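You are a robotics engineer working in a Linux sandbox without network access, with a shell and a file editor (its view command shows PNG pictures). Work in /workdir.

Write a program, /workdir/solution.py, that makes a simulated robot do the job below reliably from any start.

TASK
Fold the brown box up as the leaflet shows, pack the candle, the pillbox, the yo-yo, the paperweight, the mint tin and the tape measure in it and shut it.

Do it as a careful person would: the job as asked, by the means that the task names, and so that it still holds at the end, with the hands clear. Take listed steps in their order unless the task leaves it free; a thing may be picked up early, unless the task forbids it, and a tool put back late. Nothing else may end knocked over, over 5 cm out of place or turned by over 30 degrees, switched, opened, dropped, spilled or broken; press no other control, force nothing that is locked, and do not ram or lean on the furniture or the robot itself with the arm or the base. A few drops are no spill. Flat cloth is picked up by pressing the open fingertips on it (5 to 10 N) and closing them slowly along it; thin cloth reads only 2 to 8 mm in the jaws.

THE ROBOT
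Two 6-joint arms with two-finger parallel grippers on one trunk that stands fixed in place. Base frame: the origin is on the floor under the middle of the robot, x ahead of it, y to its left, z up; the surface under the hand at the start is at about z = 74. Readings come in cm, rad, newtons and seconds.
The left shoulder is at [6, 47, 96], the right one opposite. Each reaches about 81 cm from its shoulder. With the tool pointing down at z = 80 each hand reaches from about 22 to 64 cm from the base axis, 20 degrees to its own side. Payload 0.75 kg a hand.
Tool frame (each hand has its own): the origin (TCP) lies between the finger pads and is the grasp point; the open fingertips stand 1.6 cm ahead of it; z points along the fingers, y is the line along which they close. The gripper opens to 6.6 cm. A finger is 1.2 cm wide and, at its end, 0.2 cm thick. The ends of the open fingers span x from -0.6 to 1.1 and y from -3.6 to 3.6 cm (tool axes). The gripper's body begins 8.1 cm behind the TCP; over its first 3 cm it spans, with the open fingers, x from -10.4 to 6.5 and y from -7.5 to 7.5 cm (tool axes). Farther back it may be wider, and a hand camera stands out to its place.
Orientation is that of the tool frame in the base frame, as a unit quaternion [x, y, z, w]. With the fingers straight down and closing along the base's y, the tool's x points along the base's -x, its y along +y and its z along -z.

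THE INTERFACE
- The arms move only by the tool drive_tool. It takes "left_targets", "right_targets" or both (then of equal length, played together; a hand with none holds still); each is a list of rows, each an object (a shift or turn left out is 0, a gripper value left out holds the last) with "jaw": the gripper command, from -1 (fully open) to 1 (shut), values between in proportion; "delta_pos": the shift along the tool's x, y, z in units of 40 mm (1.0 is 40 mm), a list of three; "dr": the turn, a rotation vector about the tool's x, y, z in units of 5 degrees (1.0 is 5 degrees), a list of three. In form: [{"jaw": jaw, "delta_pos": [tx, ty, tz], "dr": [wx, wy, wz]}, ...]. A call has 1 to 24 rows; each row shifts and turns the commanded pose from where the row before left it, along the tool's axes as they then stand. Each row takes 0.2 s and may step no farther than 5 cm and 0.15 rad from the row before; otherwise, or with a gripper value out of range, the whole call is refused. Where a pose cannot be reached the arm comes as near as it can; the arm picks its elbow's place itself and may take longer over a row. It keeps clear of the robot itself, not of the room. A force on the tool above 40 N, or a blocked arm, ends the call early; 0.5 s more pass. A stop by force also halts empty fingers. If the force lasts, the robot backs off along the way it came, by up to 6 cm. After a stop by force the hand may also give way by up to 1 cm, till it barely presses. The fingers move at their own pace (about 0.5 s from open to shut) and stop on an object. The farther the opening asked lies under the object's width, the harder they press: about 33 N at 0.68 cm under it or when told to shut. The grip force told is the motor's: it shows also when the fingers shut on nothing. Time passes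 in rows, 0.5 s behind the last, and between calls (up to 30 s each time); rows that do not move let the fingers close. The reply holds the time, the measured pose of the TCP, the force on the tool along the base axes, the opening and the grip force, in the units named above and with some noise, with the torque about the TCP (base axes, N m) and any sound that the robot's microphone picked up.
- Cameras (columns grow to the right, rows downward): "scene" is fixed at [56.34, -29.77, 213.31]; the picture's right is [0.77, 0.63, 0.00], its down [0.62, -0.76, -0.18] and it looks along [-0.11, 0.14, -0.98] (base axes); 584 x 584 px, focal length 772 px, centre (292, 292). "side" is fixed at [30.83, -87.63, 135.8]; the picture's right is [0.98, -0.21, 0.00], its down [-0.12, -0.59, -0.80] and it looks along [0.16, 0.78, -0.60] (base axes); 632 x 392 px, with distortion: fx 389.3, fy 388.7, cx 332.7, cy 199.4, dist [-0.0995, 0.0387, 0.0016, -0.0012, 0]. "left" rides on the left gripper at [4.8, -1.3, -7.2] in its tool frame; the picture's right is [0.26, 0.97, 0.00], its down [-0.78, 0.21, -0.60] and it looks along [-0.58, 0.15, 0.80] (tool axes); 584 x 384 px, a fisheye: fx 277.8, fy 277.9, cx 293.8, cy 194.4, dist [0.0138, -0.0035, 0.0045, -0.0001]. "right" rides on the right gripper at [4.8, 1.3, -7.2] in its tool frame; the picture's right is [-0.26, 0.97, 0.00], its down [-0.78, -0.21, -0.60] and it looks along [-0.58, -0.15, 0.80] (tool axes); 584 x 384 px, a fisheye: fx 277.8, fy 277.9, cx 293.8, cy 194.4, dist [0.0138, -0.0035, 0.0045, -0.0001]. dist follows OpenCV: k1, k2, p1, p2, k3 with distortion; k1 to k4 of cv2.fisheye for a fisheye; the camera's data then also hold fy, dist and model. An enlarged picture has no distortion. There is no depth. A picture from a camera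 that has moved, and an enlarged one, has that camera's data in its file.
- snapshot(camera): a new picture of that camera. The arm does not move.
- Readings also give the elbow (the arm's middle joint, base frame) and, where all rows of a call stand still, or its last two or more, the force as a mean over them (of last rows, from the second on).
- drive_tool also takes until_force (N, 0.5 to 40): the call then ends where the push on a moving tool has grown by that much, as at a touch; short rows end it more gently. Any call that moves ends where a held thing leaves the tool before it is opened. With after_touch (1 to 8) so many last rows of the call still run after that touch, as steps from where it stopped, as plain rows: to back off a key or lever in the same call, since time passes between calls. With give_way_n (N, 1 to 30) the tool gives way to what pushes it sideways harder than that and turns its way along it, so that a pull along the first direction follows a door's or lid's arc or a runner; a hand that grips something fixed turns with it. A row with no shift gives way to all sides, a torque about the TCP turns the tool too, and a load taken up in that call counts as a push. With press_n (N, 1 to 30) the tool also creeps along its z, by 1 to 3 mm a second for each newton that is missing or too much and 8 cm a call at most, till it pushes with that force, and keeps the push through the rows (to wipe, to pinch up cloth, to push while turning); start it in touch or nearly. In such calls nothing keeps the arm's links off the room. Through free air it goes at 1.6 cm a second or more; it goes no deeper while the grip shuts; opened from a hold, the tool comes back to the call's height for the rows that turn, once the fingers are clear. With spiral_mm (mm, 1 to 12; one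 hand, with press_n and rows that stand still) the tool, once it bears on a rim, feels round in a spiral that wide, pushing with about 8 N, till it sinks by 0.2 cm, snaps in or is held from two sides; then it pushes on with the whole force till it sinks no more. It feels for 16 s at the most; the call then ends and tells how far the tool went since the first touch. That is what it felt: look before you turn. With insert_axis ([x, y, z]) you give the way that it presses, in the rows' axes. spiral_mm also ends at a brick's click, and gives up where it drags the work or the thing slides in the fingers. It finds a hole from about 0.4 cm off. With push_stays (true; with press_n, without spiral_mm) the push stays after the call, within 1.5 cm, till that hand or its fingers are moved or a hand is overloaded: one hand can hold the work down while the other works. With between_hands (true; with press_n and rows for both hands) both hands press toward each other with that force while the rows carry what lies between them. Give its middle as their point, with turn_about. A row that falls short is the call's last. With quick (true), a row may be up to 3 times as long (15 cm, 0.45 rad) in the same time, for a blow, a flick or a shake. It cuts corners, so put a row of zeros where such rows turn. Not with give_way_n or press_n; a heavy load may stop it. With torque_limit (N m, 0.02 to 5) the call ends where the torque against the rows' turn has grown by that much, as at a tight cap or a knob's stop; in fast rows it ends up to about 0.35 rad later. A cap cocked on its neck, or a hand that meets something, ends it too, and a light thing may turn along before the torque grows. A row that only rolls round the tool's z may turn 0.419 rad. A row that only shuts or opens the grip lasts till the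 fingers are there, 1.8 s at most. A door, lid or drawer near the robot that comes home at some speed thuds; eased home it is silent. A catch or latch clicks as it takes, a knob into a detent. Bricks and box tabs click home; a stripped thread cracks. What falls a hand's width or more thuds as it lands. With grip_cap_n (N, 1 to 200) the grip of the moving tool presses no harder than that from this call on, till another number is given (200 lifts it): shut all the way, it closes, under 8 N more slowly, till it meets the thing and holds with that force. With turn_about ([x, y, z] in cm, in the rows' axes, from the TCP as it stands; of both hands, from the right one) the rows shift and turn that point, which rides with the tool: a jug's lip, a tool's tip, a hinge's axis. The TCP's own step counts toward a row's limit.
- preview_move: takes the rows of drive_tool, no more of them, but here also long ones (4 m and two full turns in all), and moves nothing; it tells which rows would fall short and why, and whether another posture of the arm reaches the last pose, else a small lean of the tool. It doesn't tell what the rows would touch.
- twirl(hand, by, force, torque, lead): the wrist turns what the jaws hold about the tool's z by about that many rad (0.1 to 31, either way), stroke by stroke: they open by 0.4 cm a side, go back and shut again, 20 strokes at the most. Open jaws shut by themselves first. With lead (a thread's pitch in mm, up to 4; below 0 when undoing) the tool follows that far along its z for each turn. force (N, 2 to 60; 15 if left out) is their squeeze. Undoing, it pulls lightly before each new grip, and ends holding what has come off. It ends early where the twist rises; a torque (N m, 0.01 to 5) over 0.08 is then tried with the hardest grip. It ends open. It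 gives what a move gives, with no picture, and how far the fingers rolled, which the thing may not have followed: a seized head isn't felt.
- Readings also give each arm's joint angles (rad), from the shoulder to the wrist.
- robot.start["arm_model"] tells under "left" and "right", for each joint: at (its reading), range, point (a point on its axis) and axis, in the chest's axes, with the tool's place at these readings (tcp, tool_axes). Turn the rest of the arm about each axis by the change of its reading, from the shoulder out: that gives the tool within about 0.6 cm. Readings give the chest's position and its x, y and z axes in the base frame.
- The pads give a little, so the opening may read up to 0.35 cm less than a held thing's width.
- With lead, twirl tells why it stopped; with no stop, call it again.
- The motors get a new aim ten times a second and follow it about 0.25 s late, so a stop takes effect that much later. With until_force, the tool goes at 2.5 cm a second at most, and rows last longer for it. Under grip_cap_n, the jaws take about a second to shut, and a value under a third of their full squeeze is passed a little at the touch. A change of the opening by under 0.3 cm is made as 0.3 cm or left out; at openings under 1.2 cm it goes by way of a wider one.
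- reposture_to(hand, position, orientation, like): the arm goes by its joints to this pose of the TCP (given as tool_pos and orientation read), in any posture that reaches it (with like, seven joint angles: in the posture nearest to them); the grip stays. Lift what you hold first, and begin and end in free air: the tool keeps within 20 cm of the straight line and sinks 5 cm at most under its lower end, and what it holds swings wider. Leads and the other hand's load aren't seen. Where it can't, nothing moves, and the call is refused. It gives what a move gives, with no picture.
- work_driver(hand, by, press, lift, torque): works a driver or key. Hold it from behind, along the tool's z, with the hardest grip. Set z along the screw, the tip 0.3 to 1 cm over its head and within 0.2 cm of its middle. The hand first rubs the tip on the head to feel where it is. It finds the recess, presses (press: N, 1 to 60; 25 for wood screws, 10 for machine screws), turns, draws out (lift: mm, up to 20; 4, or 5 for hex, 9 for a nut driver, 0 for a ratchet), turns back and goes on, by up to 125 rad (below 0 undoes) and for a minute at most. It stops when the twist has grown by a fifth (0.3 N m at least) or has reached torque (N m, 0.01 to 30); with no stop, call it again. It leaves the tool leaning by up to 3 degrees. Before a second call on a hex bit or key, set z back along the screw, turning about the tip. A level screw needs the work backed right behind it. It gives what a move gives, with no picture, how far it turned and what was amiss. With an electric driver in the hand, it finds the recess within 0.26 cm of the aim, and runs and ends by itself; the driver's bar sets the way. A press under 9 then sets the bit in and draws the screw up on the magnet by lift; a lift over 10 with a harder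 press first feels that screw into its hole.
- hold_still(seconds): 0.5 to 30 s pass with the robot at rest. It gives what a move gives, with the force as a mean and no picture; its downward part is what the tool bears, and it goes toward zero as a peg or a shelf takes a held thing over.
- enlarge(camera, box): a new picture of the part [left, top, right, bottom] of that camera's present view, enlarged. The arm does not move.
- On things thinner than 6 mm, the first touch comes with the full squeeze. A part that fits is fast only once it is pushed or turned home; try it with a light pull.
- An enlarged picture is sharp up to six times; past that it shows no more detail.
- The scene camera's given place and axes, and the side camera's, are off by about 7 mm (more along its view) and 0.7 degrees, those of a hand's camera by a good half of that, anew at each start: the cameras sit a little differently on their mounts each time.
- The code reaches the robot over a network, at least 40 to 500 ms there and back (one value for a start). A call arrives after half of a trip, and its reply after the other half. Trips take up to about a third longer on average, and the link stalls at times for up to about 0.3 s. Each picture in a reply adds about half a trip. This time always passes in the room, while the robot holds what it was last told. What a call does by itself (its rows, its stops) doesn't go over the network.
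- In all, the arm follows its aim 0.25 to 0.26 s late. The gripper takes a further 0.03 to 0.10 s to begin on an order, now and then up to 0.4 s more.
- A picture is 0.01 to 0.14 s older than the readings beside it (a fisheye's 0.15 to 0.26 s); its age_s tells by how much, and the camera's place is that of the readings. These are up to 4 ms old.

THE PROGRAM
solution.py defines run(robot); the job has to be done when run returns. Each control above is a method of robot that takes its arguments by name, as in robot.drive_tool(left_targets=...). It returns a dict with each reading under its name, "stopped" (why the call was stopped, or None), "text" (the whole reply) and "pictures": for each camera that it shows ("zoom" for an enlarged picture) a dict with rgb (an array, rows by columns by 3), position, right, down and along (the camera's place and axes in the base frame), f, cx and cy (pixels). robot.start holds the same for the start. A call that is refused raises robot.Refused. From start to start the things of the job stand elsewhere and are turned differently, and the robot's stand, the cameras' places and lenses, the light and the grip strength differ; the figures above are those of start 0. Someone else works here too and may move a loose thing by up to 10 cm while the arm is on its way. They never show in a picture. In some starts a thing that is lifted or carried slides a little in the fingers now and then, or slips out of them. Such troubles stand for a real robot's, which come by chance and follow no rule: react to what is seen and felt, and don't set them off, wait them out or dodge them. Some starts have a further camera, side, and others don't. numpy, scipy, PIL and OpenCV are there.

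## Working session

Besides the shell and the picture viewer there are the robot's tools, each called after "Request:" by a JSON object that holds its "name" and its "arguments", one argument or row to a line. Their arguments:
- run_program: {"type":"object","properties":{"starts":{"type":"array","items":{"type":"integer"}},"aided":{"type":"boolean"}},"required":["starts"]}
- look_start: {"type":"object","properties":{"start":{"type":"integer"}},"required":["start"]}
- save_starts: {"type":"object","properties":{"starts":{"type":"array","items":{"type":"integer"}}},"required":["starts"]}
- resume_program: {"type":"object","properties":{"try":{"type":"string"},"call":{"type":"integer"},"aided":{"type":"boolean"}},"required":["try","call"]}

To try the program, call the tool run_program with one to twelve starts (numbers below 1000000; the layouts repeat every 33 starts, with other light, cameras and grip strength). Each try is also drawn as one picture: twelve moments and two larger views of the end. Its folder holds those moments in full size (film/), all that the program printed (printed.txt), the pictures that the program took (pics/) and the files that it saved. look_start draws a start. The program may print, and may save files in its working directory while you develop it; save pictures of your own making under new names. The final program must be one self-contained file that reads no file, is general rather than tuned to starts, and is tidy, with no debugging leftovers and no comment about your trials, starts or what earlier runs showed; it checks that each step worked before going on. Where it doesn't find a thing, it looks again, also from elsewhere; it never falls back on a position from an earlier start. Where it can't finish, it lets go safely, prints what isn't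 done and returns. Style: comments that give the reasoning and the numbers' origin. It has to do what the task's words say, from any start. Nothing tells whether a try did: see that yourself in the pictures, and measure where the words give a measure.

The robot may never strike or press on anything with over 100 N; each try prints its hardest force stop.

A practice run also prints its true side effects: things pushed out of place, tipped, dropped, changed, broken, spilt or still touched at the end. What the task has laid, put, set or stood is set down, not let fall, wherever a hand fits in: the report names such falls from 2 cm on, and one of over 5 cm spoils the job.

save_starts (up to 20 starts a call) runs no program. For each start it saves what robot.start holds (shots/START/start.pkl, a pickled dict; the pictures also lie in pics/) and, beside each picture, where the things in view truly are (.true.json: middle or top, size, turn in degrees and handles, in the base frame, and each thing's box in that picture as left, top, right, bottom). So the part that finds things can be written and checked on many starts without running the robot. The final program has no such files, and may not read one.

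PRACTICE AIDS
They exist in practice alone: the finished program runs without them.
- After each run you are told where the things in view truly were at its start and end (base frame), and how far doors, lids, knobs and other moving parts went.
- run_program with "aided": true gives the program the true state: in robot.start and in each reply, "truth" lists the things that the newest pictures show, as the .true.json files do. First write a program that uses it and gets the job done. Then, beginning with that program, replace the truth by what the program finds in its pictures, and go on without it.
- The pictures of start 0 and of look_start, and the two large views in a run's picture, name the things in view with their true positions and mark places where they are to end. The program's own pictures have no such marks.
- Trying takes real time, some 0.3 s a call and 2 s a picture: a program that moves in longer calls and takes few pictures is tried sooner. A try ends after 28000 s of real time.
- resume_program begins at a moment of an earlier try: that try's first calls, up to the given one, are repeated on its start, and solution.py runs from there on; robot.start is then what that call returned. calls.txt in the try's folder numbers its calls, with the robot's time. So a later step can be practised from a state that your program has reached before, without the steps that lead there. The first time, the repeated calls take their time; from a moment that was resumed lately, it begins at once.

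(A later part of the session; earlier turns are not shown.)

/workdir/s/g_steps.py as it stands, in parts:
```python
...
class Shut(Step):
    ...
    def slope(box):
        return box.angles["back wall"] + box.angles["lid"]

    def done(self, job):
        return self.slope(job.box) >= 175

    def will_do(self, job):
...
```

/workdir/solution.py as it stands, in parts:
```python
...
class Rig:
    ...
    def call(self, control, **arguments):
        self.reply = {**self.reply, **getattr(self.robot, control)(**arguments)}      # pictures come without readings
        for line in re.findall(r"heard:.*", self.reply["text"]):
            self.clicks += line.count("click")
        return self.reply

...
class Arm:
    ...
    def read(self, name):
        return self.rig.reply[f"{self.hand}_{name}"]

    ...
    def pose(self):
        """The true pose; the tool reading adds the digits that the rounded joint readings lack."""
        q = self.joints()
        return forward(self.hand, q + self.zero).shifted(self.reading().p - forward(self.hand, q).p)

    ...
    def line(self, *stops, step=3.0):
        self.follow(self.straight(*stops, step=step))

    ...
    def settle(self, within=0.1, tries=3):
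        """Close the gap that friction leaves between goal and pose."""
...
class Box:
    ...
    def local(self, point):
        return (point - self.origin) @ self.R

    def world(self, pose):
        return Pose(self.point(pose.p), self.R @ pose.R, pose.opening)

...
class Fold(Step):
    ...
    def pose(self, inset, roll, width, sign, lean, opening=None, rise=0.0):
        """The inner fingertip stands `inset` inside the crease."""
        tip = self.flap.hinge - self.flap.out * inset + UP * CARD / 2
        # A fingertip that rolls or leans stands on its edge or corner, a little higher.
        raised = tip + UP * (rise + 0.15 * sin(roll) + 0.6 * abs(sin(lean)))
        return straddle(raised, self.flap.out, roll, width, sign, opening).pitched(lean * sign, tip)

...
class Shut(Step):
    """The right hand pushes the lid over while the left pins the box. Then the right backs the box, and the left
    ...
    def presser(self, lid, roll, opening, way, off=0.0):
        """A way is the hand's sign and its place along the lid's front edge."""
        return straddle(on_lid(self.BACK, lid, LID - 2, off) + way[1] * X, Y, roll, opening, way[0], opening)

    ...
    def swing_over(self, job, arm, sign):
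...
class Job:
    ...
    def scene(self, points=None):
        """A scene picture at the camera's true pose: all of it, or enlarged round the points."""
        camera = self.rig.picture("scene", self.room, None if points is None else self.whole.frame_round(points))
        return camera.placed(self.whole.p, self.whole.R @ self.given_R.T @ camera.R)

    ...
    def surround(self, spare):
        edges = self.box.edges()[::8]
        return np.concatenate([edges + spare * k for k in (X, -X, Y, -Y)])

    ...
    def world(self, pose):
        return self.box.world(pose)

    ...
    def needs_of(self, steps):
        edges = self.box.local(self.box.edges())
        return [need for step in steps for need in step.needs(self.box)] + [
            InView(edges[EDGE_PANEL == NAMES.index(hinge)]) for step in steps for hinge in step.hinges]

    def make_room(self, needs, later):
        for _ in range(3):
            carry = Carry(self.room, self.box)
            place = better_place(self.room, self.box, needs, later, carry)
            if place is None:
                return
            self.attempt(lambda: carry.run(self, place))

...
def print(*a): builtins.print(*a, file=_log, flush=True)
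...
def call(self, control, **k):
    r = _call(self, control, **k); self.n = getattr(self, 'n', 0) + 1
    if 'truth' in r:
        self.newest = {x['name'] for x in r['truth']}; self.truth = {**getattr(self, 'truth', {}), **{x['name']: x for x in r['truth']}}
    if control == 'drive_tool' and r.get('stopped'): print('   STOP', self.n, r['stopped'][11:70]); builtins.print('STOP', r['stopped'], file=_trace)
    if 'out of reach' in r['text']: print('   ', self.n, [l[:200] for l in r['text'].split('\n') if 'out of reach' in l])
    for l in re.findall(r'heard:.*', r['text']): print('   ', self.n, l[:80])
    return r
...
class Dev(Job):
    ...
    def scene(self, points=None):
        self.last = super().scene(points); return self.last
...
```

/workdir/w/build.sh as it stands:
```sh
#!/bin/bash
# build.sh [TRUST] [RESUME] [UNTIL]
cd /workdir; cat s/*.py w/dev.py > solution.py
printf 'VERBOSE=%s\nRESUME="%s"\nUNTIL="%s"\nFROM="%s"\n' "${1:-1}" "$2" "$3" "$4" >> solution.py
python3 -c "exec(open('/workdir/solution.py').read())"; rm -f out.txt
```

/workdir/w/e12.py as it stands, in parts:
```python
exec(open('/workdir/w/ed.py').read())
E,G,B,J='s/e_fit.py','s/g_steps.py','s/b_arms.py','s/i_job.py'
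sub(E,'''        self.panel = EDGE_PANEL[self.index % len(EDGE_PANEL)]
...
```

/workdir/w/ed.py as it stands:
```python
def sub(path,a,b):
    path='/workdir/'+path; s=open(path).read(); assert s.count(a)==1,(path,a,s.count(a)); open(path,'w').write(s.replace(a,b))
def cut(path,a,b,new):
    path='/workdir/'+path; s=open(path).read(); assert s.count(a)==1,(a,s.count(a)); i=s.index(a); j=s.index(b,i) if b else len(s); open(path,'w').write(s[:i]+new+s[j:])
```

```bash
cd /workdir; cp -r s w/s_bak20a; cat > w/x6.py <<'EOF'

def tell(job, t):
    job.scene(job.surround(3)); T = job.rig.truth; g = lambda k: T.get('brown box ' + k, {}).get('now') if 'brown box ' + k in job.rig.newest else None
    print('   ', t, 'B', g('back wall'), 'L', g('lid'), 'K', g('lid flap'), 'W', g('left lid wing'), g('right lid wing'), 'lid z', T['brown box lid']['centre'][2], 'tips', job.box.local(job.left.pose().tips), job.left.read('ft_force'), 'box', T['brown box']['centre'], T['brown box'].get('tilt'))
def press_home(self, job, way):
    job.left.line(job.world(self.presser(92, -12, 5.5, way)), step=0.4); tell(job, 'down')
    job.rig.call("hold_still", seconds=10); tell(job, 'held')
    job.left.line(job.world(self.presser(91, -12, 5.5, way, 3)), step=0.6); tell(job, 'let go')
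Shut.press_home = press_home
def wt(self, step, later):
    self.step = step
    self.make_room(self.needs_of([step]), [])
    way = self.way(step.steering); step.swing_over(self, self.right, self.way(step.pushing)); tell(self, 'right off')
    for k in range(3): self.rig.call("hold_still", seconds=15); tell(self, 'wait')
    arm = self.left
    for hold, deep in ((10, 92), (30, 92), (10, 94), (30, 94)):
        arm.line(self.world(step.presser(deep, -12, 5.5, way)), step=0.4); arm.settle(.1, 2); tell(self, f'down {deep} {hold}')
        self.rig.call("hold_still", seconds=hold)
        arm.line(self.world(step.presser(91, -12, 5.5, way, 3)), step=0.6); tell(self, 'let go')
        self.rig.call("hold_still", seconds=30); tell(self, 'wait')
    raise SystemExit
Dev.work_through = wt
EOF
w/build.sh 1 111_start163/state_1022.pkl "" ""; cat w/x6.py >> solution.py
```

```text
(no output)
```

Request:
{"name": "resume_program", "arguments": {
  "try": "111_start163",
  "call": 1022,
  "aided": true
}}

```text
start 163: the program ran to its end; ended at 2156 s after 87 calls; force stops 2, the hardest at 40 N; side effects: none; picture: runs/117_start163/film.png
truly, at the start (base frame, cm): brown box middle [47.0, -8.6, 74.1], turned -160.0 degrees; candle middle [39.7, 28.4, 76.2], turned -91.0 degrees; brown box inside top [47.1, -8.7, 74.3], turned -160.0 degrees; pillbox middle [39.5, 19.4, 75.8], turned -91.0 degrees; yo-yo middle [48.7, 28.2, 76.2], turned -91.0 degrees; paperweight middle [48.5, 19.2, 75.9], turned -91.0 degrees; mint tin middle [57.7, 28.0, 75.7], turned -91.0 degrees; tape measure middle [57.2, 19.0, 75.7], turned -91.0 degrees; brown box right front ear middle [31.6, -2.2, 74.1], turned to -0.0 degrees (shut 90.0, open 0.0); brown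 box right side middle [35.3, -12.7, 74.1], turned to 0.0 degrees (shut 90.0, open 0.0); brown box front wall middle [43.4, 1.7, 74.1], turned to -0.0 degrees (shut 90.0, open 0.0); brown box wall top middle [42.5, 4.2, 74.1], turned to -0.0 degrees (shut 90.0, open 0.0); brown box inner wall middle [41.6, 6.6, 74.1], turned to 0.0 degrees (shut 90.0, open 0.0); brown box right back ear middle [39.0, -23.0, 74.1], turned to 0.0 degrees (shut 90.0, open 0.0); blue kit board middle [48.6, 23.7, 74.4], turned -91.0 degrees; brown box back wall middle [50.7, -18.9, 74.1], turned to -0.0 degrees (shut 90.0, open 0.0)
truly, at the end (base frame, cm): brown box middle [41.2, -9.1, 74.1], turned -176.0 degrees; candle middle [35.3, -12.4, 75.6], turned -139.0 degrees; brown box inside top [41.2, -9.2, 74.3], turned -176.0 degrees; pillbox middle [34.5, -6.3, 75.2], turned -104.0 degrees; yo-yo middle [40.8, -12.8, 75.6], turned -59.0 degrees; paperweight middle [39.9, -6.1, 75.3], turned -56.0 degrees; mint tin middle [47.1, -12.1, 75.1], turned -86.0 degrees; tape measure middle [46.4, -6.0, 75.2], turned -59.0 degrees; brown box wall top middle [40.7, -0.7, 78.7], turned to 81.1 degrees (shut 90.0, open 0.0); brown box back wall middle [41.8, -17.8, 76.4], turned to 87.4 degrees (shut 90.0, open 0.0); brown box right front ear middle [33.4, -1.2, 76.4], turned to 89.6 degrees (shut 90.0, open 0.0); brown box inner wall middle [40.7, -1.1, 76.5], turned to 97.9 degrees (shut 90.0, open 0.0); brown box front wall middle [40.7, -0.4, 76.4], turned to 89.4 degrees (shut 90.0, open 0.0); brown box lid flap middle [40.7, -1.6, 76.2], turned to 84.7 degrees (shut 90.0, open 0.0); brown box right back ear middle [34.2, -17.9, 76.4], turned to 89.5 degrees (shut 90.0, open 0.0); brown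 box lid middle [41.3, -9.8, 78.3], turned to 94.9 degrees (shut 90.0, open 0.0)
truly, parts that move: brown box right front ear turns from 90 (shut) to 0 (open) degrees: -0 at the start, -25 to 126.5 on the way, 89.6 at the end; brown box right side turns from 90 (shut) to 0 (open) degrees: 0 at the start, 0 to 145.4 on the way, 89.6 at the end; brown box front wall turns from 90 (shut) to 0 (open) degrees: -0 at the start, -0.2 to 90.7 on the way, 89.4 at the end; brown box wall top turns from 90 (shut) to 0 (open) degrees: -0 at the start, -0 to 98.5 on the way, 81.1 at the end; brown box inner wall turns from 90 (shut) to 0 (open) degrees: 0 at the start, -0.9 to 108.9 on the way, 97.9 at the end; brown box right back ear turns from 90 (shut) to 0 (open) degrees: 0 at the start, -25 to 172 on the way, 89.5 at the end; brown box back wall turns from 90 (shut) to 0 (open) degrees: -0 at the start, -1.2 to 90.7 on the way, 87.4 at the end; brown box right lid wing turns from 90 (shut) to 0 (open) degrees: 0 at the start, 0 to 158.9 on the way, 89.8 at the end
```

```bash
cd /workdir; cat runs/117_start163/out.txt
```

```text
  carry to [41. -9.] 4.0
  look 1033 t1802 [40.9 -9. ] 4 err [-0.1 -0.2 -0.5] K72/76 fbe73
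   way l (1, -4) 1.9
   way l (1, -4) 1.9
    down B 87.7 L 92.1 K 87.6 W None None lid z 78.7 tips [-4.49  7.92  4.27] [0.3, -2.1, 5.5] box [41.0, -8.7, 74.1] 0
    held B 88.4 L 92.5 K 87.4 W None None lid z 78.5 tips [-4.49  8.01  4.  ] [0.0, 0.8, 3.4] box [41.0, -8.7, 74.1] 0
    let go B 87.1 L 90.7 K 88.3 W None None lid z 79.0 tips [-4.35  8.08  7.19] [0.7, -1.1, -7.4] box [41.0, -8.7, 74.1] 0
    right off B 87.1 L 90.7 K 88.3 W None None lid z 79.0 tips [-4.33  8.08  7.27] [1.1, -1.5, -7.4] box [41.0, -8.7, 74.1] 0
    wait B 87.1 L 90.7 K 88.3 W None None lid z 79.0 tips [-4.15  7.9   7.87] [2.2, -3.2, -3.7] box [41.0, -8.7, 74.1] 0
    wait B 87.1 L 90.7 K 88.3 W None None lid z 79.0 tips [-4.09  7.81  8.16] [2.8, -3.1, -0.9] box [41.0, -8.7, 74.1] 0
    wait B 87.1 L 90.7 K 88.3 W None None lid z 79.0 tips [-4.02  7.8   8.39] [2.0, -2.3, -2.5] box [41.0, -8.7, 74.1] 0
    down 92 10 B 87.4 L 93.2 K 86.4 W None None lid z 78.5 tips [-4.22  8.12  4.04] [-1.2, 0.3, 4.0] box [41.0, -8.7, 74.1] 0
    let go B 87.1 L 91.2 K 88.0 W None None lid z 78.9 tips [-3.97  8.34  7.08] [1.9, -2.1, -7.8] box [41.0, -8.7, 74.1] 0
    wait B 87.1 L 91.2 K 88.0 W None None lid z 78.9 tips [-3.71  8.11  7.98] [2.8, -3.5, -1.9] box [41.0, -8.7, 74.1] 0
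    down 92 30 B 87.3 L 93.9 K 85.8 W None None lid z 78.5 tips [-4.04  8.4   3.95] [-5.6, 8.3, -1.9] box [41.0, -8.7, 74.1] 0
    let go B 87.3 L 93.8 K 85.8 W None None lid z 78.5 tips [-4.13  8.23  7.21] [2.0, -4.1, -7.3] box [41.0, -8.7, 74.1] 0
    wait B 87.3 L 93.8 K 85.8 W None None lid z 78.5 tips [-4.05  7.92  8.07] [2.1, -2.7, -2.8] box [41.0, -8.7, 74.1] 0
    down 94 10 B 87.3 L 95.0 K 84.7 W None None lid z 78.3 tips [-4.16  8.02  3.63] [0.1, -2.8, 6.5] box [41.0, -8.7, 74.1] 0
    let go B 87.4 L None K 84.7 W None None lid z 78.3 tips [-3.86  8.45  6.97] [1.3, -2.0, -8.4] box [41.0, -8.7, 74.1] 0
    wait B 87.4 L None K 84.7 W None None lid z 78.3 tips [-3.67  8.21  7.84] [2.8, -2.8, -2.0] box [41.0, -8.7, 74.1] 0
    down 94 30 B 87.4 L 94.9 K 84.7 W None None lid z 78.3 tips [-3.77  8.11  3.59] [11.5, -15.2, -3.3] box [41.2, -9.1, 74.1] 0
    let go B 87.4 L 94.9 K 84.7 W None None lid z 78.3 tips [-3.99  8.27  6.87] [2.4, -3.1, -7.7] box [41.2, -9.1, 74.1] 0
    wait B 87.4 L 94.9 K 84.7 W None None lid z 78.3 tips [-3.91  8.02  7.72] [3.3, -3.9, -3.7] box [41.2, -9.1, 74.1] 0
```

```bash
cd /workdir; cat > /tmp/e1.py <<'EOF'
exec(open('/workdir/w/ed.py').read())
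p='s/g_steps.py'
sub(p,'''        return self.slope(job.box) >= 175
''','''        return self.slope(job.box) >= 176.5
''')
sub(p,'''        job.left.line(job.world(self.presser(92, -12, 5.5, way)), step=0.4)
''','''        """The lid is pressed a little past level, since it springs back by 2 degrees."""
        job.left.line(job.world(self.presser(93.5, -12, 5.5, way)), step=0.4)
''')
EOF
python3 /tmp/e1.py; w/build.sh 1 111_start163/state_1022.pkl "" ""
```

```text
(no output)
```

Request:
{"name": "resume_program", "arguments": {
  "try": "111_start163",
  "call": 1022
}}

```text
start 163: the program ran to its end; ended at 1968 s after 59 calls; force stops 0; side effects: none; picture: runs/118_start163/film.png
truly, at the start (base frame, cm): brown box middle [47.0, -8.6, 74.1], turned -160.0 degrees; candle middle [39.7, 28.4, 76.2], turned -91.0 degrees; brown box inside top [47.1, -8.7, 74.3], turned -160.0 degrees; pillbox middle [39.5, 19.4, 75.8], turned -91.0 degrees; yo-yo middle [48.7, 28.2, 76.2], turned -91.0 degrees; paperweight middle [48.5, 19.2, 75.9], turned -91.0 degrees; mint tin middle [57.7, 28.0, 75.7], turned -91.0 degrees; tape measure middle [57.2, 19.0, 75.7], turned -91.0 degrees; brown box right front ear middle [31.6, -2.2, 74.1], turned to -0.0 degrees (shut 90.0, open 0.0); brown box right side middle [35.3, -12.7, 74.1], turned to 0.0 degrees (shut 90.0, open 0.0); brown box front wall middle [43.4, 1.7, 74.1], turned to -0.0 degrees (shut 90.0, open 0.0); brown box wall top middle [42.5, 4.2, 74.1], turned to -0.0 degrees (shut 90.0, open 0.0); brown box inner wall middle [41.6, 6.6, 74.1], turned to 0.0 degrees (shut 90.0, open 0.0); brown box right back ear middle [39.0, -23.0, 74.1], turned to 0.0 degrees (shut 90.0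, open 0.0); blue kit board middle [48.6, 23.7, 74.4], turned -91.0 degrees; brown box back wall middle [50.7, -18.9, 74.1], turned to -0.0 degrees (shut 90.0, open 0.0)
truly, at the end (base frame, cm): brown box middle [41.0, -8.8, 74.1], turned -176.0 degrees; candle middle [35.0, -12.2, 75.6], turned -139.0 degrees; brown box inside top [41.0, -9.0, 74.3], turned -176.0 degrees; pillbox middle [34.2, -6.0, 75.2], turned -104.0 degrees; yo-yo middle [40.5, -12.6, 75.6], turned -59.0 degrees; paperweight middle [39.7, -5.9, 75.3], turned -56.0 degrees; mint tin middle [46.8, -11.8, 75.1], turned -86.0 degrees; tape measure middle [46.1, -5.7, 75.2], turned -59.0 degrees; brown box right back ear middle [33.9, -17.6, 76.4], turned to 89.4 degrees (shut 90.0, open 0.0); brown box back wall middle [41.5, -17.5, 76.4], turned to 87.4 degrees (shut 90.0, open 0.0); brown box left back ear middle [49.1, -16.6, 76.4], turned to 89.4 degrees (shut 90.0, open 0.0); brown box lid middle [41.0, -9.5, 78.3], turned to 94.9 degrees (shut 90.0, open 0.0); blue kit board middle [48.6, 23.7, 74.4], turned -91.0 degrees; brown box right lid wing middle [31.3, -9.9, 76.6], turned to 89.5 degrees (shut 90.0, open 0.0); brown box right side middle [30.8, -9.4, 76.4], turned to 89.6 degrees (shut 90.0, open 0.0); brown box wall top middle [40.4, -0.5, 78.7], turned to 81.0 degrees (shut 90.0, open 0.0)
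truly, parts that move: brown box right front ear turns from 90 (shut) to 0 (open) degrees: -0 at the start, -0 to -0 on the way, -0 at the end; brown box right side turns from 90 (shut) to 0 (open) degrees: 0 at the start, 0 to 89.6 on the way, 89.6 at the end; brown box front wall turns from 90 (shut) to 0 (open) degrees: -0 at the start, -0 to 90.2 on the way, 89.4 at the end; brown box wall top turns from 90 (shut) to 0 (open) degrees: -0 at the start, -0 to 81 on the way, 81 at the end; brown box inner wall turns from 90 (shut) to 0 (open) degrees: 0 at the start, 0 to 98 on the way, 97.9 at the end; brown box right back ear turns from 90 (shut) to 0 (open) degrees: 0 at the start, 0 to 96 on the way, 89.4 at the end; brown box back wall turns from 90 (shut) to 0 (open) degrees: -0 at the start, -0 to 90.7 on the way, 87.4 at the end; brown box right lid wing turns from 90 (shut) to 0 (open) degrees: 89.9 at the start, 89.5 to 89.9 on the way, 89.5 at the end
```

```bash
cd /workdir; cat runs/118_start163/out.txt; tail -12 runs/118_start163/trace.txt | cut -c1-100; cat s/d_cam.py; sed -n 1,231p s/e_fit.py | grep -n "^def \|^class "
```

```text
STEP 1022 shutting the lid
  carry to [41. -9.] 4.0
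  look 1033 t1802 [41. -9.] 3 fbe73
   way l (1, -4) 1.8
  look 1070 t1908 [40.9 -8.9] 3 B88
   way l (1, -4) 1.9
  look 1081 t1967 [40.9 -9. ] 3 B88
1061 1862 l 5  [-4.    8.23  3.67] e [-0.54 -0.34  0.31] F [ 0. -3.  5.] p0 w5.5/5.48 f0.1 way [-1  
1063 1875 l 7  [-4.    8.24  7.3 ] e [-0.36 -0.18 -0.1 ] F [ 2. -3. -7.] p0 w5.5/5.48 f0.1 way [-1 -
1064 1876 r 2  [-0.   -9.08  8.25] e [-0.02  0.02 -0.05] F [10.  6. -7.] p0 w6.0/5.92 f0.1 way [-1 -
1066 1901 l 20 Q [-5.72 24.58 18.05] e [-0.17 -0.11 -0.07] F [ 9. -8. -1.] p0 w6.6/6.59 f0.2 way [-1
1067 1904 l 10 Q [-9.65 33.31 18.  ] e [-0.12  0.06  0.05] F [ 8. -3. -0.] p0 w6.6/6.59 f0.1 way [-1
1068 1908 r 18 Q [ -7.71 -21.07  18.  ] e [0.01 0.05 0.1 ] F [10.  3. -3.] p0 w6.6/6.59 f0.1 way [-1
1071 1920 l 20 Q [-3.59 13.82 14.26] e [-0.1   0.19 -0.09] F [-9. 10. -1.] p0 w5.5/5.48 f0.0 way [ 1
1072 1922 l 8 Q [-4.    8.    9.77] e [-0.13  0.27 -0.27] F [-9. 12.  1.] p0 w5.5/5.48 f0.1 way [ 1 
1074 1926 l 16  [-4.    8.23  3.67] e [-0.14  0.05  0.07] F [ 1. -1.  7.] p0 w5.5/5.44 f0.1 way [-1 
1076 1939 l 7  [-4.    8.24  7.3 ] e [-0.11  0.23 -0.34] F [ 2. -2. -8.] p0 w5.5/5.48 f0.0 way [-1 -
1078 1965 l 20 Q [-5.76 24.52 18.02] e [-0.14  0.25 -0.05] F [ 9. -8. -1.] p0 w6.6/6.59 f0.0 way [-1
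1079 1967 l 10 Q [-9.68 33.18 18.  ] e [-0.07  0.17 -0.16] F [ 7. -4.  1.] p0 w6.6/6.59 f0.1 way [-1


# ------------------------------------------------------------------------------------------------- cameras

class Camera:
    """A picture with the lens and the pose of the camera that took it."""

    def __init__(self, picture, bodies, room=None):
        self.image, self.bodies, self.room = np.asarray(picture["rgb"], np.float32), bodies, room
        smooth = blur(self.image, 0.8)
        self.features = np.dstack([warmth(smooth), lightness(smooth)])
        self.p = vec(*picture["position"])
        u, _, v = np.linalg.svd(np.c_[picture["right"], picture["down"], picture["along"]])
        self.R = u @ v
        self.focal = vec(picture["f"], picture.get("fy", picture["f"]))
        self.centre = vec(picture["cx"], picture["cy"]) - 0.5       # pixel centres lie at whole numbers
        self.fisheye = picture.get("model") == "fisheye"
        self.dist = vec(*picture.get("dist", [0] * 5))
        self.size = vec(*self.image.shape[1::-1])

    def placed(self, p, R):
        other = copy.copy(self)
        other.p, other.R = p, R
        return other

    def misses(self, points):
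        """Which points lie outside the picture or behind the robot."""
        return ~self.shows(self.project(points)) | hidden_by(self.bodies, self.p, points)

    def on_table(self, pixels):
        """Which pixels look at the table; against the wooden floor beyond its edge, card does not show."""
        rays = self.rays(pixels)
        return self.room is None or self.room.support(self.p + rays * (TABLE - self.p[2]) / rays[..., 2:]) > 0

    def widening(self, angle):
        return 1 + np.polyval(self.dist[3::-1], angle ** 2) * angle ** 2

    def project(self, points):
        v = (points - self.p) @ self.R
        if self.fisheye:
            off_axis = np.hypot(v[..., :1], v[..., 1:2]) + 1e-9
            angle = np.arctan2(off_axis, v[..., 2:])
            return v[..., :2] / off_axis * angle * self.widening(angle) * self.focal + self.centre
        return v[..., :2] / np.maximum(v[..., 2:], 1e-3) * self.focal + self.centre

    def rays(self, pixels):
        v = (pixels - self.centre) / self.focal
        if not self.fisheye:
            return unit(np.concatenate([v, np.ones_like(v[..., :1])], -1)) @ self.R.T
        angle = radius = np.linalg.norm(v, axis=-1, keepdims=True) + 1e-9
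        for _ in range(4):
            angle = radius / self.widening(angle)
        return np.concatenate([v / radius * np.sin(angle), np.cos(angle)], -1) @ self.R.T

    def shows(self, pixels, border=3):
        return ((pixels > border) & (pixels < self.size - 1 - border)).all(-1)

    def frame_round(self, points, spare=12):
        """The square part of the picture that holds these points."""
        pixels = self.project(points)
        low, high = pixels.min(0) - spare, pixels.max(0) + spare
        half = min(max((high - low).max(), self.size[0] / 6), self.size.min()) / 2
        middle = np.clip((low + high) / 2, half, self.size - half)
        return np.r_[middle - half, middle + half]


def sample(image, pixels, outside=0.0):
    """Bilinear samples at an array of pixel places of two or more dimensions."""
    return cv2.remap(image, pixels[..., 0].astype(np.float32), pixels[..., 1].astype(np.float32),
                     cv2.INTER_LINEAR, borderMode=cv2.BORDER_CONSTANT, borderValue=(outside,) * 3)


def blur(image, sigma):
    return cv2.GaussianBlur(image, (0, 0), sigma)


def disc(radius):
    return cv2.getStructuringElement(cv2.MORPH_ELLIPSE, (2 * radius + 1,) * 2)


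def morph(mask, operation, radius):
    return cv2.morphologyEx(mask.astype(np.uint8), operation, disc(radius)) > 0


def warmth(image):
    """Red against blue, free of brightness: about 0.6 on card, 0 on the table and the robot, below on blue."""
    return np.log((image[..., 0] + 8) / (image[..., 2] + 8))


def lightness(image):
    return np.log(image.mean(-1) + 8)


class Grid:
    """A level raster in the base frame; its rows run along y and its columns along x."""

    def __init__(self, low, high, cell):
        self.low, self.cell = vec(*low), cell
        self.xy = np.stack(np.meshgrid(*(np.arange(a, b, cell, float) for a, b in zip(low, high))), -1)

    def points(self, z):
        return np.concatenate([self.xy, np.full_like(self.xy[..., :1], z)], -1)

    def cells(self, points):
        return (points[..., :2] - self.low) / self.cell

    def look_up(self, values, points):
        cells = np.clip(np.round(self.cells(points)), 0, vec(*self.xy.shape[1::-1]) - 1).astype(int)
        return values[cells[..., 1], cells[..., 0]]

    def view(self, camera, z):
        """The picture as seen from straight above, true for whatever lies at height z."""
        points = self.points(z)
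        pixels = camera.project(points)
        pixels_per_cell = self.cell * camera.focal[0] / np.linalg.norm(points.mean((0, 1)) - camera.p)
        return sample(blur(camera.image, max(0.4 * pixels_per_cell, 0.5)), pixels)

    def distance_to(self, mask):
        """Signed distance in cm, negative inside the mask."""
        def outside(k):
            return cv2.distanceTransform((~k).astype(np.uint8), cv2.DIST_L2, 5)

        return np.clip((outside(mask) - outside(~mask)) * self.cell, -50, 50)
5:class Lines:
61:class Fit(NamedTuple):
69:def fit_edges(camera, box, radii, box_play=(0, 0), camera_play=(0, 0), panels=None):
105:def carried_by(hinge):
114:def likeliest(cameras, shapes, hinge, lead=0):
124:def shapes_of(box, hinge):
143:def place_box(scene, box, panels=None):
152:def read_box(scene, slant, box, hinges):
185:class Sighting(NamedTuple):
194:def true_camera(hand, q, given, zero, mount):
200:def sighting_of(hand, q, given, fit):
206:def calibrate(arms, sightings, pivot):
```

```bash
cd /workdir; cat w/build.sh; ls s; wc -l s/*.py; w/build.sh 1 "" "" ""; wc -l solution.py; python -m py_compile solution.py && echo ok
```

```text
#!/bin/bash
# build.sh [TRUST] [RESUME] [UNTIL]
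cd /workdir; cat s/*.py w/dev.py > solution.py
printf 'VERBOSE=%s\nRESUME="%s"\nUNTIL="%s"\nFROM="%s"\n' "${1:-1}" "$2" "$3" "$4" >> solution.py
python3 -c "exec(open('/workdir/solution.py').read())"; rm -f out.txt
a_geo.py
b_arms.py
c_box.py
d_cam.py
e_fit.py
f_room.py
g_steps.py
h_pack.py
i_job.py
   227 s/a_geo.py
   262 s/b_arms.py
   191 s/c_box.py
   123 s/d_cam.py
   231 s/e_fit.py
   195 s/f_room.py
   788 s/g_steps.py
   463 s/h_pack.py
   309 s/i_job.py
  2789 total
2947 solution.py
ok
```

Request:
{"name": "run_program", "arguments": {
  "starts": [174,175,177,178,179,180,181,182,185,186,187,188]
}}

```text
start 174: the program ran to its end; ended at 2086 s after 1148 calls; force stops 0; side effects: none; picture: runs/119_start174/film.png
truly, at the start (base frame, cm): brown box middle [41.6, -8.2, 74.1], turned 150.0 degrees; candle middle [41.6, 26.7, 76.2], turned -88.0 degrees; brown box inside top [41.5, -8.3, 74.3], turned 150.0 degrees; pillbox middle [42.0, 17.7, 75.8], turned -88.0 degrees; yo-yo middle [50.6, 27.0, 76.2], turned -88.0 degrees; paperweight middle [51.0, 18.0, 75.9], turned -88.0 degrees; mint tin middle [59.6, 27.3, 75.7], turned -88.0 degrees; tape measure middle [59.7, 18.3, 75.7], turned -88.0 degrees; brown box right side middle [30.9, -1.9, 74.1], turned to 0.0 degrees (shut 90.0, open 0.0); blue kit board middle [50.8, 22.5, 74.4], turned -88.0 degrees; brown box right back ear middle [25.4, -11.3, 74.1], turned to 0.0 degrees (shut 90.0, open 0.0); brown box back wall middle [36.0, -17.6, 74.1], turned to -0.0 degrees (shut 90.0, open 0.0); brown box right front ear middle [36.6, 7.7, 74.1], turned to -0.0 degrees (shut 90.0, open 0.0); brown box right lid wing middle [20.8, -21.0, 74.1], turned to 0.0 degrees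 (shut 90.0, open 0.0); brown box front wall middle [47.1, 1.2, 74.1], turned to -0.0 degrees (shut 90.0, open 0.0); brown box lid middle [30.8, -26.6, 74.1], turned to -0.0 degrees (shut 90.0, open 0.0)
truly, at the end (base frame, cm): brown box middle [38.9, -10.9, 74.1], turned -172.0 degrees; candle middle [33.5, -14.7, 75.6], turned -138.0 degrees; brown box inside top [38.9, -11.0, 74.3], turned -172.0 degrees; pillbox middle [32.3, -8.7, 75.2], turned -95.0 degrees; yo-yo middle [39.1, -14.9, 75.6], turned -155.0 degrees; paperweight middle [37.6, -8.3, 75.3], turned -171.0 degrees; mint tin middle [45.2, -13.5, 75.1], turned 97.0 degrees; tape measure middle [44.7, -6.9, 75.2], turned 173.0 degrees; brown box right back ear middle [32.5, -20.2, 76.4], turned to 89.5 degrees (shut 90.0, open 0.0); brown box back wall middle [40.1, -19.5, 76.4], turned to 87.3 degrees (shut 90.0, open 0.0); brown box lid middle [39.0, -11.6, 78.5], turned to 93.7 degrees (shut 90.0, open 0.0); brown box left back ear middle [47.6, -18.0, 76.4], turned to 89.5 degrees (shut 90.0, open 0.0); brown box right lid wing middle [29.4, -12.6, 76.8], turned to 93.1 degrees (shut 90.0, open 0.0); brown box right side middle [28.8, -12.3, 76.4], turned to 89.5 degrees (shut 90.0, open 0.0); blue kit board middle [50.8, 22.5, 74.4], turned -88.0 degrees; brown box left lid wing middle [48.4, -9.9, 76.8], turned to 94.0 degrees (shut 90.0, open 0.0)
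truly, parts that move: brown box right side turns from 90 (shut) to 0 (open) degrees: 0 at the start, 0 to 144.6 on the way, 89.5 at the end; brown box right back ear turns from 90 (shut) to 0 (open) degrees: 0 at the start, -23.4 to 172 on the way, 89.5 at the end; brown box back wall turns from 90 (shut) to 0 (open) degrees: -0 at the start, -0.9 to 90.7 on the way, 87.3 at the end; brown box right front ear turns from 90 (shut) to 0 (open) degrees: -0 at the start, -23.5 to 126.8 on the way, 89.6 at the end; brown box right lid wing turns from 90 (shut) to 0 (open) degrees: 0 at the start, 0 to 164 on the way, 93.1 at the end; brown box front wall turns from 90 (shut) to 0 (open) degrees: -0 at the start, -0.4 to 90.7 on the way, 89.4 at the end; brown box lid turns from 90 (shut) to 0 (open) degrees: -0 at the start, -1 to 93.7 on the way, 93.7 at the end; brown box left lid wing turns from 90 (shut) to 0 (open) degrees: 0 at the start, 0 to 172 on the way, 94 at the end

start 175: the program ran to its end; ended at 2067 s after 992 calls; force stops 1, the hardest at 40 N; side effects: none; picture: runs/119_start175/film.png
truly, at the start (base frame, cm): brown box middle [45.9, -13.0, 74.1], turned 148.0 degrees; candle middle [33.9, 21.8, 76.2], turned -88.0 degrees; brown box inside top [45.8, -13.1, 74.3], turned 148.0 degrees; pillbox middle [34.3, 12.9, 75.8], turned -88.0 degrees; yo-yo middle [42.9, 22.2, 76.2], turned -88.0 degrees; paperweight middle [43.3, 13.2, 75.9], turned -88.0 degrees; mint tin middle [51.9, 22.6, 75.7], turned -88.0 degrees; tape measure middle [52.1, 13.6, 75.7], turned -88.0 degrees; blue kit board middle [43.1, 17.7, 74.4], turned -88.0 degrees; brown box right side middle [35.3, -6.4, 74.1], turned to 0.0 degrees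 (shut 90.0, open 0.0); brown box right back ear middle [29.7, -15.7, 74.1], turned to 0.0 degrees (shut 90.0, open 0.0); brown box right front ear middle [41.2, 3.1, 74.1], turned to -0.0 degrees (shut 90.0, open 0.0); brown box back wall middle [40.2, -22.3, 74.1], turned to -0.0 degrees (shut 90.0, open 0.0); brown box front wall middle [51.7, -3.7, 74.1], turned to -0.0 degrees (shut 90.0, open 0.0); brown box right lid wing middle [24.8, -25.4, 74.1], turned to 0.0 degrees (shut 90.0, open 0.0); brown box wall top middle [53.0, -1.5, 74.1], turned to -0.0 degrees (shut 90.0, open 0.0)
truly, at the end (base frame, cm): brown box middle [36.7, -11.3, 74.1], turned -176.0 degrees; candle middle [30.8, -15.4, 75.6], turned -85.0 degrees; brown box inside top [36.7, -11.5, 74.3], turned -176.0 degrees; pillbox middle [30.2, -9.4, 75.2], turned -129.0 degrees; yo-yo middle [36.4, -15.5, 75.6], turned -69.0 degrees; paperweight middle [35.8, -8.7, 75.3], turned -117.0 degrees; mint tin middle [42.8, -14.4, 75.1], turned -83.0 degrees; tape measure middle [41.8, -8.5, 75.2], turned -85.0 degrees; brown box back wall middle [37.3, -20.1, 76.4], turned to 87.1 degrees (shut 90.0, open 0.0); brown box right back ear middle [29.7, -20.2, 76.4], turned to 89.4 degrees (shut 90.0, open 0.0); brown box left back ear middle [44.9, -19.1, 76.4], turned to 89.3 degrees (shut 90.0, open 0.0); brown box lid middle [36.8, -12.0, 78.9], turned to 91.5 degrees (shut 90.0, open 0.0); blue kit board middle [43.1, 17.7, 74.4], turned -88.0 degrees; brown box right lid wing middle [27.1, -12.3, 77.1], turned to 92.0 degrees (shut 90.0, open 0.0); brown box right side middle [26.6, -12.0, 76.4], turned to 89.8 degrees (shut 90.0, open 0.0); brown box left lid wing middle [46.4, -11.0, 77.1],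 turned to 92.8 degrees (shut 90.0, open 0.0)
truly, parts that move: brown box right side turns from 90 (shut) to 0 (open) degrees: 0 at the start, 0 to 139.2 on the way, 89.8 at the end; brown box right back ear turns from 90 (shut) to 0 (open) degrees: 0 at the start, -9.9 to 172 on the way, 89.4 at the end; brown box right front ear turns from 90 (shut) to 0 (open) degrees: -0 at the start, -10 to 131.1 on the way, 89.6 at the end; brown box back wall turns from 90 (shut) to 0 (open) degrees: -0 at the start, -1.2 to 90.7 on the way, 87.1 at the end; brown box front wall turns from 90 (shut) to 0 (open) degrees: -0 at the start, -0.1 to 90.7 on the way, 89.4 at the end; brown box right lid wing turns from 90 (shut) to 0 (open) degrees: 0 at the start, 0 to 162.7 on the way, 92 at the end; brown box wall top turns from 90 (shut) to 0 (open) degrees: -0 at the start, -0.1 to 98.2 on the way, 80.8 at the end; brown box left lid wing turns from 90 (shut) to 0 (open) degrees: 0 at the start, 0 to 166.1 on the way, 92.8 at the end

start 177: the program ran to its end; ended at 2029 s after 1157 calls; force stops 1, the hardest at 40 N; side effects: none; picture: runs/119_start177/film.png
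truly, at the start (base frame, cm): brown box middle [41.3, -26.9, 74.1], turned -163.0 degrees; candle middle [43.1, 12.7, 76.2], turned -80.0 degrees; brown box inside top [41.3, -27.1, 74.3], turned -163.0 degrees; pillbox middle [44.6, 3.8, 75.8], turned -80.0 degrees; yo-yo middle [52.0, 14.2, 76.2], turned -80.0 degrees; paperweight middle [53.4, 5.3, 75.9], turned -80.0 degrees; mint tin middle [60.8, 15.6, 75.7], turned -80.0 degrees; tape measure middle [62.1, 6.7, 75.7], turned -80.0 degrees; brown box front wall middle [38.0, -16.5, 74.1], turned to -0.0 degrees (shut 90.0, open 0.0); brown box wall top middle [37.2, -14.0, 74.1], turned to -0.0 degrees (shut 90.0, open 0.0); brown box right front ear middle [26.1, -20.0, 74.1], turned to -0.0 degrees (shut 90.0, open 0.0); brown box right side middle [29.5, -30.6, 74.1], turned to 0.0 degrees (shut 90.0, open 0.0); brown box inner wall middle [36.5, -11.6, 74.1], turned to 0.0 degrees (shut 90.0, open 0.0); brown box left front ear middle [49.8, -12.5, 74.1], turned to -0.0 degrees (shut 90.0, open 0.0); brown box left side middle [53.1, -23.2, 74.1], turned to 0.0 degrees (shut 90.0, open 0.0); brown box back wall middle [44.6, -37.3, 74.1], turned to -0.0 degrees (shut 90.0, open 0.0)
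truly, at the end (base frame, cm): brown box middle [36.8, -11.5, 74.1], turned -179.0 degrees; candle middle [31.0, -15.0, 75.6], turned -99.0 degrees; brown box inside top [36.8, -11.7, 74.3], turned -179.0 degrees; pillbox middle [31.1, -8.7, 75.2], turned -128.0 degrees; yo-yo middle [36.2, -15.4, 75.6], turned -38.0 degrees; paperweight middle [36.2, -8.8, 75.3], turned -119.0 degrees; mint tin middle [42.8, -14.7, 75.1], turned -89.0 degrees; tape measure middle [42.4, -8.6, 75.2], turned -84.0 degrees; brown box back wall middle [36.9, -20.3, 76.4], turned to 87.3 degrees (shut 90.0, open 0.0); brown box right back ear middle [29.3, -20.0, 76.4], turned to 89.4 degrees (shut 90.0, open 0.0); brown box left back ear middle [44.5, -19.8, 76.4], turned to 89.4 degrees (shut 90.0, open 0.0); brown box lid middle [36.8, -12.2, 78.5], turned to 94.0 degrees (shut 90.0, open 0.0); brown box right lid wing middle [27.1, -12.1, 76.7], turned to 90.6 degrees (shut 90.0, open 0.0); brown box right side middle [26.6, -11.7, 76.4], turned to 90.4 degrees (shut 90.0, open 0.0); brown box left lid wing middle [46.4, -11.8, 76.7], turned to 90.7 degrees (shut 90.0, open 0.0); brown box left side middle [46.9, -11.4, 76.4], turned to 89.5 degrees (shut 90.0, open 0.0)
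truly, parts that move: brown box front wall turns from 90 (shut) to 0 (open) degrees: -0 at the start, -0.5 to 90.7 on the way, 89.4 at the end; brown box wall top turns from 90 (shut) to 0 (open) degrees: -0 at the start, -0.1 to 97.9 on the way, 85.7 at the end; brown box right front ear turns from 90 (shut) to 0 (open) degrees: -0 at the start, -28.4 to 122.5 on the way, 89.6 at the end; brown box right side turns from 90 (shut) to 0 (open) degrees: 0 at the start, 0 to 146.7 on the way, 90.4 at the end; brown box inner wall turns from 90 (shut) to 0 (open) degrees: 0 at the start, -0.9 to 106.8 on the way, 93.4 at the end; brown box left front ear turns from 90 (shut) to 0 (open) degrees: -0 at the start, -14.6 to 122.7 on the way, 89.6 at the end; brown box left side turns from 90 (shut) to 0 (open) degrees: 0 at the start, 0 to 143.3 on the way, 89.5 at the end; brown box back wall turns from 90 (shut) to 0 (open) degrees: -0 at the start, -0.9 to 90.7 on the way, 87.3 at the end

start 178: the program ran to its end; ended at 2166 s after 1068 calls; force stops 1, the hardest at 45 N; side effects: none; picture: runs/119_start178/film.png
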